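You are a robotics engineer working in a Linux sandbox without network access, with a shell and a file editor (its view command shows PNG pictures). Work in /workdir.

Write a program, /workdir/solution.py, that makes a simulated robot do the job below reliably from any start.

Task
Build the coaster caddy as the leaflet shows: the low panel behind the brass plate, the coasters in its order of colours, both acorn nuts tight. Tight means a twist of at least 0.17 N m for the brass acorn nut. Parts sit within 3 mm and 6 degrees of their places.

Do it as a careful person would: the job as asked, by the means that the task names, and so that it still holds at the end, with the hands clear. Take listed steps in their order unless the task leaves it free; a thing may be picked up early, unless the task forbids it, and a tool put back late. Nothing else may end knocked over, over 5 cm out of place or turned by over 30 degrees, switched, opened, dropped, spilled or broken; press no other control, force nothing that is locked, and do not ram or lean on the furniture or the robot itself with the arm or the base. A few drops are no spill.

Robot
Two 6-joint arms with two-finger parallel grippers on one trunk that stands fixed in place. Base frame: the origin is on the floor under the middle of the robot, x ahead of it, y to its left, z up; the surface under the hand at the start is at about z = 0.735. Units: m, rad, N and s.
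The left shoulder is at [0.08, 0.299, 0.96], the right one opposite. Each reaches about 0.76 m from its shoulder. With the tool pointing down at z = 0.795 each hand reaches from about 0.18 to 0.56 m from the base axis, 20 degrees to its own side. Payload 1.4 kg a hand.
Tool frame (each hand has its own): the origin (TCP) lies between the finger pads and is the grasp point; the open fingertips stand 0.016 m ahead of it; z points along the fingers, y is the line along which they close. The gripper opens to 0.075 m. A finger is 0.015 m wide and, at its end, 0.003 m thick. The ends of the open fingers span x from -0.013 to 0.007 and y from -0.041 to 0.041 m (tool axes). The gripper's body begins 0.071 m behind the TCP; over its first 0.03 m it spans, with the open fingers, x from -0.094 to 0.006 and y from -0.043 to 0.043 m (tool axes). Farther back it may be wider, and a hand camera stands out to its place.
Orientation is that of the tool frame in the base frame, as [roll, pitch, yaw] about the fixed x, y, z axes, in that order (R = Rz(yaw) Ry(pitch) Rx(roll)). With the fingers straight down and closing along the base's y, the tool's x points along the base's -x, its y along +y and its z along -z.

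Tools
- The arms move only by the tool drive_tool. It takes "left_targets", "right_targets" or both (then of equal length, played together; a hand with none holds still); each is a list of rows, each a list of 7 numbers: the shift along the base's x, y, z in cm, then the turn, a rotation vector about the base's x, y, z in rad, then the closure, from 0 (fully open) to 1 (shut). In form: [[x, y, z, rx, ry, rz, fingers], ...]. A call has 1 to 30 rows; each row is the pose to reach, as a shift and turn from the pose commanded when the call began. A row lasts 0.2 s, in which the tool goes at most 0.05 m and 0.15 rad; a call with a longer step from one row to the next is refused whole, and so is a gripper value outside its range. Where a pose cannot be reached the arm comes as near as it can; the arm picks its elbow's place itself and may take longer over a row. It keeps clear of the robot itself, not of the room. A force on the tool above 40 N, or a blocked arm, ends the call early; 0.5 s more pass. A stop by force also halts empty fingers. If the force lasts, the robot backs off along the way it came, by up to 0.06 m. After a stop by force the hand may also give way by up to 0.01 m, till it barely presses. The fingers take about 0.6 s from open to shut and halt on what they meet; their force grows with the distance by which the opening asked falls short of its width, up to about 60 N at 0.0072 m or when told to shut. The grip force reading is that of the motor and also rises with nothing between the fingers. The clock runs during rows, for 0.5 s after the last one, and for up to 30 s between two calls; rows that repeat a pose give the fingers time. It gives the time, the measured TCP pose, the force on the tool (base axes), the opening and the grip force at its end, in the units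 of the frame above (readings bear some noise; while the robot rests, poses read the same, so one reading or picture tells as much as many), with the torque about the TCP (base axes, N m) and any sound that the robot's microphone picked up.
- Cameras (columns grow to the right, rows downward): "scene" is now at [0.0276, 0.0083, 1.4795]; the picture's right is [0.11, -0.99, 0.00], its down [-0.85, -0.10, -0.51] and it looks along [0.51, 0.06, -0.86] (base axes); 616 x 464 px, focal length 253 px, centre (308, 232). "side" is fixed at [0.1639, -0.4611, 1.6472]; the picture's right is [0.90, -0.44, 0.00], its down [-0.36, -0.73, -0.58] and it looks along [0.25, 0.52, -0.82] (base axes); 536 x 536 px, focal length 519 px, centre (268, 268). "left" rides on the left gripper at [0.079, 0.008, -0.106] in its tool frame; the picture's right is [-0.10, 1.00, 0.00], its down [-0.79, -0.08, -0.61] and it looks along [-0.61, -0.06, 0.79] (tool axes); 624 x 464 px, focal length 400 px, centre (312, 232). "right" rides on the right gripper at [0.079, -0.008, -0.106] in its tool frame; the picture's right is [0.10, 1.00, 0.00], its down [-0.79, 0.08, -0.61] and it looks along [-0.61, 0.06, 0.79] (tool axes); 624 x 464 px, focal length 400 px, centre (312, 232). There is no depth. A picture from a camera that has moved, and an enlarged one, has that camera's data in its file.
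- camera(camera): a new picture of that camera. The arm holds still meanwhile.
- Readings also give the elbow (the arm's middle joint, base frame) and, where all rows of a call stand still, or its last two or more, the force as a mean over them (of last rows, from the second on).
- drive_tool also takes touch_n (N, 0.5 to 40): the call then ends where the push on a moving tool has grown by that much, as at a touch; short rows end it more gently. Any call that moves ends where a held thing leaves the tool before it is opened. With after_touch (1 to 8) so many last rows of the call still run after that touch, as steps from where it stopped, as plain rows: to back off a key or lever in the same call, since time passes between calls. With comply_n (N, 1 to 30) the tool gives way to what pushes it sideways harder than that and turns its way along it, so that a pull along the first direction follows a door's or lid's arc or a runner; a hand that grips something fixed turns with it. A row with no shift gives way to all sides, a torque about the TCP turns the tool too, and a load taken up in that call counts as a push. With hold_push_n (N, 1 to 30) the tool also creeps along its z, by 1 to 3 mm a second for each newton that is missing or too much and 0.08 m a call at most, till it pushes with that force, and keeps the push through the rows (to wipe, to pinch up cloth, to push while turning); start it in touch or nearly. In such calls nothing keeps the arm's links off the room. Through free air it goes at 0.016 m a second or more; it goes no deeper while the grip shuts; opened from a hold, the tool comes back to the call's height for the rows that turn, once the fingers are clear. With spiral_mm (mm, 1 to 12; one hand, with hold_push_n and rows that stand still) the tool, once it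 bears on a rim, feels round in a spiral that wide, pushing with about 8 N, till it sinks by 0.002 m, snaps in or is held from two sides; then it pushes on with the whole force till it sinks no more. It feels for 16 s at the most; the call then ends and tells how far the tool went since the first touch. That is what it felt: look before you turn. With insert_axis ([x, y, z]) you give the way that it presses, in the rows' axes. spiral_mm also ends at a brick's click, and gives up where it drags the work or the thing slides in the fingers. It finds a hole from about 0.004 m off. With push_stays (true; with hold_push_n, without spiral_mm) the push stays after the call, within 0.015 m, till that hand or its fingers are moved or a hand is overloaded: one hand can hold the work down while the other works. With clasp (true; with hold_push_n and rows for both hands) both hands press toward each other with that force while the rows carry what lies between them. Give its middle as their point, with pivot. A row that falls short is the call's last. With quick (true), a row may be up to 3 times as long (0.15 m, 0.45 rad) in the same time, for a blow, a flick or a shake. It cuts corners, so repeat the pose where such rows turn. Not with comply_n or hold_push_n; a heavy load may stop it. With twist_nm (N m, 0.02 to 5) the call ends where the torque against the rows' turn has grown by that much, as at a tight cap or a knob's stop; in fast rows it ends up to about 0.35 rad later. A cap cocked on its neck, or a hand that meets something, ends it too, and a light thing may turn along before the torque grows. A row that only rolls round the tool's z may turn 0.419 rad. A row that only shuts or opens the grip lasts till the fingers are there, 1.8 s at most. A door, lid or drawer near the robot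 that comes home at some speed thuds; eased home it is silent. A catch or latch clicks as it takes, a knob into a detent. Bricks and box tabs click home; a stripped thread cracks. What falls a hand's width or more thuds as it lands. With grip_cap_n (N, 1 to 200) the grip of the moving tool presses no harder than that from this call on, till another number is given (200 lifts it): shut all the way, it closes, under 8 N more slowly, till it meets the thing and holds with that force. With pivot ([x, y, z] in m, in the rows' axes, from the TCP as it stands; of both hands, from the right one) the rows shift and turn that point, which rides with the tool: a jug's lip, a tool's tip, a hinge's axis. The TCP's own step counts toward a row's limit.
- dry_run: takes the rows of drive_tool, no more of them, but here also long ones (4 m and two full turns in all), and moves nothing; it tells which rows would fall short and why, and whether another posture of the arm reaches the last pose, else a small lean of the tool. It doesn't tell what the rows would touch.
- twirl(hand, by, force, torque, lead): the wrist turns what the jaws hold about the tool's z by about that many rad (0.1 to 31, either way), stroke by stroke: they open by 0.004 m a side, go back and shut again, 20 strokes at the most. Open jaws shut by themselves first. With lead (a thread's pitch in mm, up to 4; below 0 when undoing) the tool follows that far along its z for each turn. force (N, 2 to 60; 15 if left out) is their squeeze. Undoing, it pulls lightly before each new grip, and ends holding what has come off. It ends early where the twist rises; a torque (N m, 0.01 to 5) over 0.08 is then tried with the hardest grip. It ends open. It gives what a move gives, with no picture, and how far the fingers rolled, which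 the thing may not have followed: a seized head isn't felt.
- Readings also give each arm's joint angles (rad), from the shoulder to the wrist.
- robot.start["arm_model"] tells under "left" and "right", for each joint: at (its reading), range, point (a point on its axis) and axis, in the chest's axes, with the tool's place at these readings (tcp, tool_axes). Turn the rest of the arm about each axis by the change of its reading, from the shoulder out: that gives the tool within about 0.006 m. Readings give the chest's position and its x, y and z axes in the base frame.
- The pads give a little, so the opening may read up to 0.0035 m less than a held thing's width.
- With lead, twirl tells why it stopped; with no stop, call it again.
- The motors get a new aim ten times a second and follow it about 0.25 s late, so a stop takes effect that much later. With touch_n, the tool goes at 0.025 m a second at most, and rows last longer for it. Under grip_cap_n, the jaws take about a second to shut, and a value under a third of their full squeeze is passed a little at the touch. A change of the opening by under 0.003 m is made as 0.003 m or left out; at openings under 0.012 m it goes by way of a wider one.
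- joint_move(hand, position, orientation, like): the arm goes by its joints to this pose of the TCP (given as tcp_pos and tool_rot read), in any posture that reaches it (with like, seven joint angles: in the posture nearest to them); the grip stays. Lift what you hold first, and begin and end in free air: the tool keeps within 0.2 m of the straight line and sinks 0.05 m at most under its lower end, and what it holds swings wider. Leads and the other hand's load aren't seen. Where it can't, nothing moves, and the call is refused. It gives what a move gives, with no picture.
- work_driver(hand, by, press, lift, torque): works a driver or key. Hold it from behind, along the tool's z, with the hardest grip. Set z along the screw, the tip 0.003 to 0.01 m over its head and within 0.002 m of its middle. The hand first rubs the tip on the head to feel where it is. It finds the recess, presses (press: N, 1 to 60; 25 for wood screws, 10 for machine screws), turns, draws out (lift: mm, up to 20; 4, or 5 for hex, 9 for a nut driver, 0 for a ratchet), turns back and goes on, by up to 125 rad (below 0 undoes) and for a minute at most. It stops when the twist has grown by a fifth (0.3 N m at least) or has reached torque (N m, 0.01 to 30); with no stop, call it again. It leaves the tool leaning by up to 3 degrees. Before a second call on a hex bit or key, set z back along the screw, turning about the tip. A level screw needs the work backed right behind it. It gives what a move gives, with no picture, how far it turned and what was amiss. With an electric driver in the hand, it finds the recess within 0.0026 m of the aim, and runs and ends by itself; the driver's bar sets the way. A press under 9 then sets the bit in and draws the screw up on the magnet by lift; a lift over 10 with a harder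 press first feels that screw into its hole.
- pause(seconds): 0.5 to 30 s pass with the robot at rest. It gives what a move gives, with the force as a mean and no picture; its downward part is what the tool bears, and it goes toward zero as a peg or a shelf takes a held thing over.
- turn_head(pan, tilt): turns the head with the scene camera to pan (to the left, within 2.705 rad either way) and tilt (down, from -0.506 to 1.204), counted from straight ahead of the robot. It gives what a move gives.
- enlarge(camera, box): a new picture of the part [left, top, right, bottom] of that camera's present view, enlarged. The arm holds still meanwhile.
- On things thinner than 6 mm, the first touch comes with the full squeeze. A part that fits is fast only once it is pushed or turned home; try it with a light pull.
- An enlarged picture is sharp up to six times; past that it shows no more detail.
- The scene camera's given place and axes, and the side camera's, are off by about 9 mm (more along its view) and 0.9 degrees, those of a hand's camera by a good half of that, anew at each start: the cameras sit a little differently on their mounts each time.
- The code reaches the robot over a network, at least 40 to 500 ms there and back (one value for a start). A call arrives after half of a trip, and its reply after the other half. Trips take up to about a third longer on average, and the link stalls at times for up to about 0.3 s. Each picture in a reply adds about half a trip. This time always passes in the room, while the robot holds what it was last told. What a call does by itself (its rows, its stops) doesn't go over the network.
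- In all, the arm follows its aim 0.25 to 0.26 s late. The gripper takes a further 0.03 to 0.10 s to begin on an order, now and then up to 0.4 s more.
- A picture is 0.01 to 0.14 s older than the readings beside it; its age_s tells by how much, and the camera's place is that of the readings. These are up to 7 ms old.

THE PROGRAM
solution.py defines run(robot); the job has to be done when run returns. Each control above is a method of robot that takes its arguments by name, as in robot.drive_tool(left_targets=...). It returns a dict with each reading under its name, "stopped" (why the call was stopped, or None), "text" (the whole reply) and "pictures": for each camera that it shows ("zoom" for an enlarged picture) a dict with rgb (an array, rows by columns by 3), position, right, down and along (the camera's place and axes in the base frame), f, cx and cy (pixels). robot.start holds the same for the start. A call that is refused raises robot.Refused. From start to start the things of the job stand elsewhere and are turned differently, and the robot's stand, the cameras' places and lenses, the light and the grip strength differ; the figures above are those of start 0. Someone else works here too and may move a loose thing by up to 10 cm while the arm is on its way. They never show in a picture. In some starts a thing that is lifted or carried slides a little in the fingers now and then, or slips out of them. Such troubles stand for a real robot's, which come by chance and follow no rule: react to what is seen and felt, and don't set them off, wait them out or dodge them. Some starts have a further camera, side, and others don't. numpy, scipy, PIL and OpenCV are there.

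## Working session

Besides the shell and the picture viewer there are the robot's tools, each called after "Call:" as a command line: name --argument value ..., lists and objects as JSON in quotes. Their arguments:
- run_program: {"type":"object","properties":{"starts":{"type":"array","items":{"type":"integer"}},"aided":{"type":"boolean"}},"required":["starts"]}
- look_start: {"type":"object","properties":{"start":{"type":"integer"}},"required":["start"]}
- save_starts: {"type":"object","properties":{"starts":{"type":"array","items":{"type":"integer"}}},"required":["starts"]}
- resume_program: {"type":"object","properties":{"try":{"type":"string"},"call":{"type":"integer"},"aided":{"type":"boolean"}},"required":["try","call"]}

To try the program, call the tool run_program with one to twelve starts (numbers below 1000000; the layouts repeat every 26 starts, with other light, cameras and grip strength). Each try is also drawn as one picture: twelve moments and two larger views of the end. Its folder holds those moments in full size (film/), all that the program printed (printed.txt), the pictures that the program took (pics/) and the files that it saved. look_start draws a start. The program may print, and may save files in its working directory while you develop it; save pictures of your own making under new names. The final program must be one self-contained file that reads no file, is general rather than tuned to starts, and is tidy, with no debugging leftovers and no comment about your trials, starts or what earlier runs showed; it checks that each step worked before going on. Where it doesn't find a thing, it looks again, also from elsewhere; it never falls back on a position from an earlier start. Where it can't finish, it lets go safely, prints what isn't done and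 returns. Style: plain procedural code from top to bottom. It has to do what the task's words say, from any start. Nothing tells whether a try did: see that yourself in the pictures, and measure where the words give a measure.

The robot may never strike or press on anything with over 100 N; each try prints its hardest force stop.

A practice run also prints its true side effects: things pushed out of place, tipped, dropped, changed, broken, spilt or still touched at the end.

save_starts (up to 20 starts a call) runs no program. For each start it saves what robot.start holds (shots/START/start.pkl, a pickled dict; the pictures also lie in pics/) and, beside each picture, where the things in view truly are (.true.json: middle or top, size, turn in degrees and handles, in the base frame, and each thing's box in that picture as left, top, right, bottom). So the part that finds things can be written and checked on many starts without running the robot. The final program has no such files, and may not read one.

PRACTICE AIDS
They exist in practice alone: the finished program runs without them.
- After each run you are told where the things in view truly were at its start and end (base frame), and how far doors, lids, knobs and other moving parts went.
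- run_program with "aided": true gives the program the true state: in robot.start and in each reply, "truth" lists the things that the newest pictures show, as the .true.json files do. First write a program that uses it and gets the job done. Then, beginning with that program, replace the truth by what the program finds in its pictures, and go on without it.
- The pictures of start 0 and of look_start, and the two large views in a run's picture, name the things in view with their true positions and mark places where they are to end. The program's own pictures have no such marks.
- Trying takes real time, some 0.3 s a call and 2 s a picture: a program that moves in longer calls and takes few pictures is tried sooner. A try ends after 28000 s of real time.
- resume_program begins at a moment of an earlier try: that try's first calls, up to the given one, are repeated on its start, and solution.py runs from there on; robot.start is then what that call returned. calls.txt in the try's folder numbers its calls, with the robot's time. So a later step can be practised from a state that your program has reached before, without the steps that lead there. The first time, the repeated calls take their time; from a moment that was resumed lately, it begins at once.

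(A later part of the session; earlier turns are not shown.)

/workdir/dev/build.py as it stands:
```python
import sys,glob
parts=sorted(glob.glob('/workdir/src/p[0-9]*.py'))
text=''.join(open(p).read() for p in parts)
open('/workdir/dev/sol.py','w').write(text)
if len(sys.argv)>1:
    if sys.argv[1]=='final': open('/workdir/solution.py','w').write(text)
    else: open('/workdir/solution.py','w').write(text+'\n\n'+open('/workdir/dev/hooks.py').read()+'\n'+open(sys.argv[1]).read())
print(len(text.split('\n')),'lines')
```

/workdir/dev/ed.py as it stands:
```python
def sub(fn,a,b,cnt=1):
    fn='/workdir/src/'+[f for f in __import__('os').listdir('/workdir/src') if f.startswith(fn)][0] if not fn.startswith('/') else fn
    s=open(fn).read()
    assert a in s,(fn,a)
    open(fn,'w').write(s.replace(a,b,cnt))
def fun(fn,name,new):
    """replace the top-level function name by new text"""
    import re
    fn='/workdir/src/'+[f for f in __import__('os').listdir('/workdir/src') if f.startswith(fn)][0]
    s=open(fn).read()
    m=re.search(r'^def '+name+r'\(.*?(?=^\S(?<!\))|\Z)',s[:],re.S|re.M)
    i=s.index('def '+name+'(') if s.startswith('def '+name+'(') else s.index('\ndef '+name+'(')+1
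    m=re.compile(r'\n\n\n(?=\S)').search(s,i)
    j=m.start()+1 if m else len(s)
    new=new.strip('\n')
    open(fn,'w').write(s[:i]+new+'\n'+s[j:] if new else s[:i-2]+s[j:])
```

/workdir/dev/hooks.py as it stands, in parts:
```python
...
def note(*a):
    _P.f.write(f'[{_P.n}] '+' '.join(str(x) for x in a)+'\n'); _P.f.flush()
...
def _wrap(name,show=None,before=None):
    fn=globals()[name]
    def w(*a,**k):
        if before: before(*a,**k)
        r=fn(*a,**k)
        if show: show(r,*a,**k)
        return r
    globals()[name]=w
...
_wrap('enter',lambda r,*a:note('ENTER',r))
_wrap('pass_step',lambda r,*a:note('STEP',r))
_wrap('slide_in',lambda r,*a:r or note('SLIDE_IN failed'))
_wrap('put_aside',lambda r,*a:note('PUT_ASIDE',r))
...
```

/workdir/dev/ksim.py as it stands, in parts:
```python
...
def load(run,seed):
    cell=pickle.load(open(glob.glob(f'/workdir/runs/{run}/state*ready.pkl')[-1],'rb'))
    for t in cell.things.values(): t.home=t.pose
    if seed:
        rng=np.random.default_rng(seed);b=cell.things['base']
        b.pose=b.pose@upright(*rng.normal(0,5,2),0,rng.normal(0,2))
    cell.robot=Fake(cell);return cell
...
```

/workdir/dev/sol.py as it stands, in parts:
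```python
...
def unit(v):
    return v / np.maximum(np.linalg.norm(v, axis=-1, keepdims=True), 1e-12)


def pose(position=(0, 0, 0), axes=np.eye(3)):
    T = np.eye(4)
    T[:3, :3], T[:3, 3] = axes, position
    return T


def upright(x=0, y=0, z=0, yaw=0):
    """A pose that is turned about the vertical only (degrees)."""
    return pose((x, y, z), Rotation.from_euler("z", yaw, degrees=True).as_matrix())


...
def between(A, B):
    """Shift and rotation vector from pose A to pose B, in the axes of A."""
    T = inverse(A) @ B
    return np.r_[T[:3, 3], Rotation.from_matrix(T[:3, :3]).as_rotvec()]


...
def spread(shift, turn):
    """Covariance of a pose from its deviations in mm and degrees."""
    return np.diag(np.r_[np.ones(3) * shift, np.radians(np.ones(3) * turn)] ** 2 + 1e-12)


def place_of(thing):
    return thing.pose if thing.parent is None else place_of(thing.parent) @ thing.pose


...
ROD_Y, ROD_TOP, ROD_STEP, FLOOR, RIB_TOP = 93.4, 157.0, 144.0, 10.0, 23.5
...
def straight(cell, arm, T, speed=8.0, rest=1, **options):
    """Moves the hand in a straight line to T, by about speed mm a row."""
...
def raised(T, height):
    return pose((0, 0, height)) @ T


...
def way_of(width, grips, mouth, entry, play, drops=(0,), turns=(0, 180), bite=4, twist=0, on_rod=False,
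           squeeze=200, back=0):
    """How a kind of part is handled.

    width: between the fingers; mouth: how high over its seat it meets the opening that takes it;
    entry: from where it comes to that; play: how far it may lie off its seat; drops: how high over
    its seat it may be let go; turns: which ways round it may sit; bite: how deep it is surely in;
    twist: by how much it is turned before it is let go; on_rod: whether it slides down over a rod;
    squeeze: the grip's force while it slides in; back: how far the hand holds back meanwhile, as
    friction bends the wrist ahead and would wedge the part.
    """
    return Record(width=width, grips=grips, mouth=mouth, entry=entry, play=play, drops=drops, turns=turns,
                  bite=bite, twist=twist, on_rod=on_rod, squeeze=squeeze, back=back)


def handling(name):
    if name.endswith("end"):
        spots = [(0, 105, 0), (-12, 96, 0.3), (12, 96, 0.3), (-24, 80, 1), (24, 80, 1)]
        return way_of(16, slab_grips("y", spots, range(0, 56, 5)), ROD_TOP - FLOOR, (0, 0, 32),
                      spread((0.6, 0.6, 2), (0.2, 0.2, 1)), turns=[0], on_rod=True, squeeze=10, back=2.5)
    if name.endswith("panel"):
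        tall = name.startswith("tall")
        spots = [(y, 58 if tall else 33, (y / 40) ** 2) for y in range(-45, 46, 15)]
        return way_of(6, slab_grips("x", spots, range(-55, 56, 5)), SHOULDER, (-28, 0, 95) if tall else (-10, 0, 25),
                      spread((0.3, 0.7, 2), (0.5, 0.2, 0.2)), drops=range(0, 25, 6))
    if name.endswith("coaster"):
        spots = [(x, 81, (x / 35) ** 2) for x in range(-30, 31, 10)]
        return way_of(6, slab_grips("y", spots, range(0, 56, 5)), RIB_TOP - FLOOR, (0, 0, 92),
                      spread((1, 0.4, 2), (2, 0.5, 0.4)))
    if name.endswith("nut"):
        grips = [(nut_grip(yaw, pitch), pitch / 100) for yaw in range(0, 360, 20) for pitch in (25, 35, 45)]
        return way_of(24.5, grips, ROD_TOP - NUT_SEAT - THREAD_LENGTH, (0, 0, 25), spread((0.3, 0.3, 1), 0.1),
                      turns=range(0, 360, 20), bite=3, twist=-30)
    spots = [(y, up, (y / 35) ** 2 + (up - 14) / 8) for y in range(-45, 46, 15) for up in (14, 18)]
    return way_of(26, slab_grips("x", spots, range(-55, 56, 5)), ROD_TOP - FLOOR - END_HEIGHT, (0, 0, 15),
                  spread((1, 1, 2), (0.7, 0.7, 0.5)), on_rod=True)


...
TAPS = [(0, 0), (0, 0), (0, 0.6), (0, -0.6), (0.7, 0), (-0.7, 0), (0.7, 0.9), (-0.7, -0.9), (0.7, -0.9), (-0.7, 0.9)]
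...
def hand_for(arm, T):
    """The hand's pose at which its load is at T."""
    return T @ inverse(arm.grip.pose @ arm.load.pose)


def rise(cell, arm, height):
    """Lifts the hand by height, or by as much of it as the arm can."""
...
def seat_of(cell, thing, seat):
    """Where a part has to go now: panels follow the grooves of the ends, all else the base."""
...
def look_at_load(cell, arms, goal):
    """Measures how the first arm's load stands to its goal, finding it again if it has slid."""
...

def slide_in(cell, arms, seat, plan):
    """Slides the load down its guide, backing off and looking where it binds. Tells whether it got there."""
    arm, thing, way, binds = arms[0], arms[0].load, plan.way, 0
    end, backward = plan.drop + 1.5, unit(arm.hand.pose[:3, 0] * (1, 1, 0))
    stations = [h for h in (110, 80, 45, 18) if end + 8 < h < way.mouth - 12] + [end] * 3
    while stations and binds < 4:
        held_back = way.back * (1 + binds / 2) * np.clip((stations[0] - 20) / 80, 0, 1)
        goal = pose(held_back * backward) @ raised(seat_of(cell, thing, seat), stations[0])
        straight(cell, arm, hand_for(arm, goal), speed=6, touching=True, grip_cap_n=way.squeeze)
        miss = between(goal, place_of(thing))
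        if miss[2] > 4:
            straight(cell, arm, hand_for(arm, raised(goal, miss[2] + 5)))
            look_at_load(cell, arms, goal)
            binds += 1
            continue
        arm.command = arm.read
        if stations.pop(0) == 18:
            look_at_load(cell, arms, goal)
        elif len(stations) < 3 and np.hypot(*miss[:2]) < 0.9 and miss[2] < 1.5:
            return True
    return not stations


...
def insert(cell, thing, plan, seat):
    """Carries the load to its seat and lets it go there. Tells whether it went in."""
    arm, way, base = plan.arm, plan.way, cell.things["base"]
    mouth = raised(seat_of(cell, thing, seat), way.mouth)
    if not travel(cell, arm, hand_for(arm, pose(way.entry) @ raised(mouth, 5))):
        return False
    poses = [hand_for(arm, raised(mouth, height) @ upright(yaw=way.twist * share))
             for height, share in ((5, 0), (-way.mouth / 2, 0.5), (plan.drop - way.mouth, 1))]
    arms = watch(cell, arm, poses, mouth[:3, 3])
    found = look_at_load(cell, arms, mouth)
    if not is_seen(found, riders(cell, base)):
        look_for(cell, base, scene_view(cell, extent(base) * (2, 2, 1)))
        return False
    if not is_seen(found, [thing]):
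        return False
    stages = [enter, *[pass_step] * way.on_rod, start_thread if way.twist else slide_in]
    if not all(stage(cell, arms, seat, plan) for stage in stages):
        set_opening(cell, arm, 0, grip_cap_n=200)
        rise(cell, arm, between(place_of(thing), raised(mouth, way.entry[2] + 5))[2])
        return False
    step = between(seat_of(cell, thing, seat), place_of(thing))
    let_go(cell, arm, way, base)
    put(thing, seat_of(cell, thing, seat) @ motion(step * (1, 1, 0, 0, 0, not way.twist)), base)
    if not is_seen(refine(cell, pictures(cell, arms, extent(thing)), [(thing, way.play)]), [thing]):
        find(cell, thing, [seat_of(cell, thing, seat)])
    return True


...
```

```bash
cd /workdir; python3 -c "
import json
t=json.load(open('shots/0/pics/000_scene.true.json'))
for x in t['things'][:20]: print(x)
print([k for k in t])"; cat dev/e0.py; ls dev | tr '\n' ' '
```

```text
{'name': 'walnut caddy end', 'centre': [0.48, -0.113, 0.806], 'size': [0.016, 0.12, 0.125], 'yaw': 90.0, 'tilt': 0, 'foot_top_z': [0.744, 0.869], 'box': [354, 213, 367, 254]}
{'name': 'walnut caddy end', 'centre': [0.48, -0.183, 0.806], 'size': [0.016, 0.12, 0.125], 'yaw': 90.0, 'tilt': 0, 'foot_top_z': [0.744, 0.869], 'box': [375, 215, 391, 257]}
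{'name': 'tall leather panel', 'centre': [0.405, 0.302, 0.776], 'size': [0.179, 0.006, 0.064], 'yaw': -90.0, 'tilt': 0, 'foot_top_z': [0.744, 0.808], 'box': [197, 231, 257, 248]}
{'name': 'low leather panel', 'centre': [0.35, 0.302, 0.762], 'size': [0.179, 0.006, 0.036], 'yaw': -90.0, 'tilt': 0, 'foot_top_z': [0.744, 0.78], 'box': [195, 251, 253, 263]}
{'name': 'small burgundy coaster', 'centre': [0.49, 0.281, 0.789], 'size': [0.006, 0.09, 0.09], 'yaw': -90.0, 'tilt': 0, 'foot_top_z': [0.744, 0.834], 'box': [233, 199, 247, 233]}
{'name': 'small green coaster', 'centre': [0.49, 0.392, 0.789], 'size': [0.006, 0.09, 0.09], 'yaw': -90.0, 'tilt': 0, 'foot_top_z': [0.744, 0.834], 'box': [199, 198, 214, 230]}
{'name': 'small black coaster', 'centre': [0.49, 0.207, 0.789], 'size': [0.006, 0.09, 0.09], 'yaw': -90.0, 'tilt': 0, 'foot_top_z': [0.744, 0.834], 'box': [257, 201, 267, 236]}
{'name': 'small black coaster', 'centre': [0.49, 0.318, 0.789], 'size': [0.006, 0.09, 0.09], 'yaw': -90.0, 'tilt': 0, 'foot_top_z': [0.744, 0.834], 'box': [222, 201, 236, 232]}
{'name': 'small green coaster', 'centre': [0.49, 0.244, 0.789], 'size': [0.006, 0.09, 0.09], 'yaw': -90.0, 'tilt': 0, 'foot_top_z': [0.744, 0.834], 'box': [245, 200, 257, 235]}
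{'name': 'small burgundy coaster', 'centre': [0.49, 0.355, 0.789], 'size': [0.006, 0.09, 0.09], 'yaw': -90.0, 'tilt': 0, 'foot_top_z': [0.744, 0.834], 'box': [210, 197, 223, 231]}
{'name': 'caddy handle', 'centre': [0.36, -0.153, 0.76], 'size': [0.216, 0.026, 0.012], 'yaw': -90.0, 'tilt': 0, 'foot_top_z': [0.754, 0.766], 'box': [335, 262, 407, 279]}
{'name': 'brass acorn nut', 'centre': [0.435, -0.253, 0.754], 'size': [0.025, 0.025, 0.02], 'yaw': -90.0, 'tilt': 0, 'foot_top_z': [0.744, 0.764], 'box': [396, 250, 404, 258]}
{'name': 'brass acorn nut', 'centre': [0.5, -0.253, 0.754], 'size': [0.025, 0.025, 0.02], 'yaw': -90.0, 'tilt': 0, 'foot_top_z': [0.744, 0.764], 'box': [394, 233, 403, 241]}
{'name': 'caddy base', 'centre': [0.45, 0.057, 0.822], 'size': [0.224, 0.124, 0.157], 'yaw': -90.0, 'tilt': 0, 'foot_top_z': [0.744, 0.901], 'box': [269, 209, 340, 261]}
{'name': 'brass letter h type', 'centre': [0.52, 0.478, 0.754], 'size': [0.024, 0.026, 0.038], 'yaw': 0.0, 'tilt': 0, 'foot_top_z': [0.735, 0.773]}
{'name': 'caddy project board', 'centre': [0.45, 0.057, 0.752], 'size': [0.74, 0.35, 0.035], 'yaw': -90.0, 'tilt': 0, 'foot_top_z': [0.735, 0.77], 'box': [180, 187, 424, 306]}
['time_s', 'things']
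G.json __pycache__ a1.py a2.py a3.py a4.py build.py c1.py c2.py c3.py ch1.py ctl0.py e0.py e1.py e2.py e3.py e4.py e5.py e6.py ed.py hooks.py k2.py k3.py kin.py kin0.py ksim.py m1.py m2.py m3.py m4.py m5.py m6.py m7.py m8.py mont.py ov.py replay.py show.py sol.py sol_b.py t1.py t10.py t11.py t12.py t2.py t3.py t4.py t5.py t6.py t7.py t8.py t9.py tr.sh util.py v1.py vis0.py w1.py 
```

```bash
cd /workdir/dev; cp -r ../src ../old/src017; cat > ch2.py <<'EOF'
from ed import *
fun('p7','pass_step','')
fun('p7','enter','''
def held_back(arm, T, distance):
    """The pose T, moved level by distance against the way in which the hand leans."""
    return pose(distance * unit(arm.hand.pose[:3, 0] * (1, 1, 0))) @ T


def lower(cell, arm, edge, levels, bite):
    """Lowers the load level by level past an edge on which it may come to stand. Tells whether it got by."""
    for level in levels:
        straight(cell, arm, hand_for(arm, raised(edge, level)), speed=3, touching=level < 0)
        depth = -between(edge, place_of(arm.load))[2]
        if depth > bite or level < 0 and depth < 2:
            break
    return depth > bite


def enter(cell, arms, seat, plan):
    """Lines the load up and taps it into its opening, lifting it clear again where it doesn't go in.

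    A rod has a second edge to get by: the step under its thread.
    """
    arm, thing, way = arms[0], arms[0].load, plan.way
    for tap in TAPS:
        mouth = raised(seat_of(cell, thing, seat), way.mouth) @ upright(*tap)
        if not straight(cell, arm, hand_for(arm, raised(mouth, 7))):
            return False
        look_at_load(cell, arms, mouth)
        mouth = raised(seat_of(cell, thing, seat), way.mouth) @ upright(*tap)
        step = held_back(arm, raised(mouth, ROD_STEP - ROD_TOP), way.back / 3)
        if lower(cell, arm, mouth, (2.5, -5.5, -9), way.bite):
            if not way.on_rod or lower(cell, arm, step, (3, -5.5, -12), 7.5):
                return True
        rise(cell, arm, between(place_of(thing), mouth)[2] + 4)
    return False
''')
fun('p7','slide_in','''
def slide_in(cell, arms, seat, plan):
    """Slides the load down its guide, backing off and looking where it binds. Tells whether it got there."""
    arm, thing, way, binds, end = arms[0], arms[0].load, plan.way, 0, plan.drop + 1.5
    stations = [h for h in (110, 80, 45, 18) if end + 8 < h < way.mouth - 12] + [end] * 3
    while stations and binds < 4:
        back = way.short + way.back * (1 + binds / 2) * np.clip((stations[0] - 20) / 80, 0, 1)
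        goal = held_back(arm, raised(seat_of(cell, thing, seat), stations[0]), back)
        straight(cell, arm, hand_for(arm, goal), speed=6, touching=True, grip_cap_n=way.squeeze)
        miss = between(goal, place_of(thing))
        if miss[2] > (4 if stations[0] == end else 8):
            straight(cell, arm, hand_for(arm, raised(goal, miss[2] + 5)))
            look_at_load(cell, arms, goal)
            binds += 1
            continue
        arm.command = arm.read
        if stations.pop(0) == 18:
            look_at_load(cell, arms, goal)
        elif len(stations) < 3 and np.hypot(*miss[:2]) < 0.9 and miss[2] < 1.5:
            return True
    return not stations
''')
sub('p7','''    stages = [enter, *[pass_step] * way.on_rod, start_thread if way.twist else slide_in]
    if not all(stage(cell, arms, seat, plan) for stage in stages):
''','''    finish = start_thread if way.twist else slide_in
    if not (enter(cell, arms, seat, plan) and finish(cell, arms, seat, plan)):
''')
sub('p6','squeeze=200, back=0):','squeeze=200, back=0, short=0):')
sub('p6','''    friction bends the wrist ahead and would wedge the part.
''','''    friction bends the wrist ahead and would wedge the part; short: how far short of its seat it is
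    let go, as the opening fingers nudge it ahead.
''')
sub('p6','squeeze=squeeze, back=back)','squeeze=squeeze, back=back, short=short)')
sub('p6','''spread((1, 0.4, 2), (2, 0.5, 0.4)))''','''spread((1, 0.4, 2), (2, 0.5, 0.4)), short=0.7)''')
sub('/workdir/dev/hooks.py',"_wrap('pass_step',lambda r,*a:note('STEP',r))","_wrap('lower',lambda r,cell,arm,edge,levels,bite:note('STEP' if bite>7 else 'MOUTH',arm.load.name,r))")
EOF
python3 ch2.py; python3 build.py e0.py; export OMP_NUM_THREADS=1; cat ksim.py | head -70; (time python3 ksim.py 86,58 0) 2>&1 | tail -20
```

```text
1803 lines
"""kinematic simulator: python3 ksim.py RUN [seed] [from-part]"""
import sys,pickle,glob,time,copy,numpy as np
import sol as S
from sol import *
np.set_printoptions(precision=1,suppress=True,linewidth=200)
class Refused(Exception):pass
class Fake:
    Refused=Refused
    def __init__(s,cell):
        s.cell=cell;s.cmd={a.name:a.read.copy() for a in cell.arms};s.gap={a.name:a.gap for a in cell.arms};s.width=None;s.t=0;s.least=999;s.nut=None;s.twist=0;s.thing=99;s.rows=0
    def reply(s,stopped=None):
        r={'stopped':stopped,'text':''}
        for a in s.cell.arms:
            T=s.cmd[a.name];r[a.name+'_tcp_pos']=T[:3,3]/1000;r[a.name+'_tool_rot']=Rotation.from_matrix(T[:3,:3]).as_euler('xyz')
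            r[a.name+'_finger_gap']=s.gap[a.name]/1000;r[a.name+'_ft_torque']=[0,0,s.twist]
        return r
    def pause(s,seconds): return s.reply()
    def drive_tool(s,**k):
        a=s.cell.arms['right_targets' in k];rows=np.array(k[a.name+'_targets']);T0=s.cmd[a.name];last=T0
        s.t+=.2*len(rows)+.7;other=present_spheres(other_arm(s.cell,a));stopped=None
        for r in rows:
            T=pose(T0[:3,3]+10*r[:3],Rotation.from_rotvec(r[3:6]).as_matrix()@T0[:3,:3]);d=between(last,T)
            assert np.linalg.norm(d[:3])<50 and np.linalg.norm(d[3:])<.15,('long row',d)
            j=solve_joints(a.side,inverse(a.shoulder)@T);assert j is not None and joint_room(j)>-.01,'reach'
            s.least=min(s.least,room_between(arm_spheres(a,j,hand_spheres(a.gap,a.load)),other))
            if s.nut is not None and rows[-1,6]==1: s.nut+=np.degrees((last[:3,:3]@d[3:])[2])/360
            last=T
            if s.nut is not None and s.nut<0 and 'twist_nm' in k: stopped='twist';break
        s.twist=max(0,-s.nut*10) if s.nut is not None else 0
        s.cmd[a.name]=last;s.gap[a.name]=s.width if rows[-1,6]==1 else 75*(1-rows[-1,6])
        return s.reply(stopped)
def stub(cell,views,loose=()):
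    for f,_ in loose: f.pose=f.pose.copy()
    return Record(count={t.name:100 for t in everything(cell)},share={t.name:.9 for t in everything(cell)})
S.refine=stub;S.hand_view=lambda *a:None;S.scene_view=lambda *a:None
def desc(p):
    if not p: return 'NONE'
    g=p.grip;z=g[:3,2];y=g[:3,1]
    yaw=np.degrees(np.arctan2(-y[0],y[1]));pit=np.degrees(np.arctan2(z@[np.cos(np.radians(yaw)),np.sin(np.radians(yaw)),0],-z[2]))
    return f"{p.arm.name[0]}{g[:3,3].round().astype(int)}y{yaw:.0f}p{pit:.0f}c{p.cost:.1f}r{p.room:.0f}"+('' if p.way.mouth else f'->{p.goal[:2,3].round()}')
LOG=[]
def wrap(name,f):
    fn=getattr(S,name)
    def w(*a,**k):
        r=fn(*a,**k);x=f(r,*a,**k)
        if x: LOG.append(x)
        return r
    setattr(S,name,w)
wrap('plan_part',lambda r,*a:desc(r))
wrap('travel',lambda r,cell,arm,T:None if r else f'travel-fail {arm.name[0]}{T[:3,3].round()}')
wrap('park',lambda r,cell,arm:None if r else f'park-fail {arm.name[0]}')
wrap('straight',lambda r,cell,arm,T,*a,**k:None if r else f'straight-fail {arm.name[0]}{T[:3,3].round()}')
wrap('viewpoints',lambda r,*a:f'views{len(r)}' if len(r)<3 else None)
wrap('watch',lambda r,*a:None if len(r)==2 else 'NO-WATCH')
wrap('plan_strokes',lambda r,*a:r and f'strokes {r.arm.name[0]} p{r.pitch} m{r.middle} s{r.stroke}')
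wrap('insert',lambda r,*a:None if r else 'INSERT-FAIL')
wrap('take',lambda r,*a:None if r else 'TAKE-FAIL')
wrap('set_down',lambda r,cell,arm,spots:f'down{cell.robot.cmd[arm.name][0,3]*0+arm.hand.pose[:2,3].round()}' if r else 'DOWN-FAIL')
S.find=lambda *a:LOG.append('find')
def load(run,seed):
    cell=pickle.load(open(glob.glob(f'/workdir/runs/{run}/state*ready.pkl')[-1],'rb'))
    for t in cell.things.values(): t.home=t.pose
    if seed:
        rng=np.random.default_rng(seed);b=cell.things['base']
        b.pose=b.pose@upright(*rng.normal(0,5,2),0,rng.normal(0,2))
    cell.robot=Fake(cell);return cell
def go(cell,first=None,verbose=True):
    R=cell.robot;seats=assembly();on=first is None
    for name,seat in seats.items():
        th=cell.things[name];on=on or name==first
== 86 stand [-512.4   29.1 -744. ] nuts [array([  49.9, -310. ,   -0. ]), array([ -15.2, -310. ,    0. ])]
total 1132
== 58 stand [-486.1   41.7 -744. ] nuts [array([  31.8, -300. ,    0. ]), array([ -15.2, -310. ,   -0. ])]
total 1122

real	2m7.476s
user	2m6.938s
sys	0m0.400s
```

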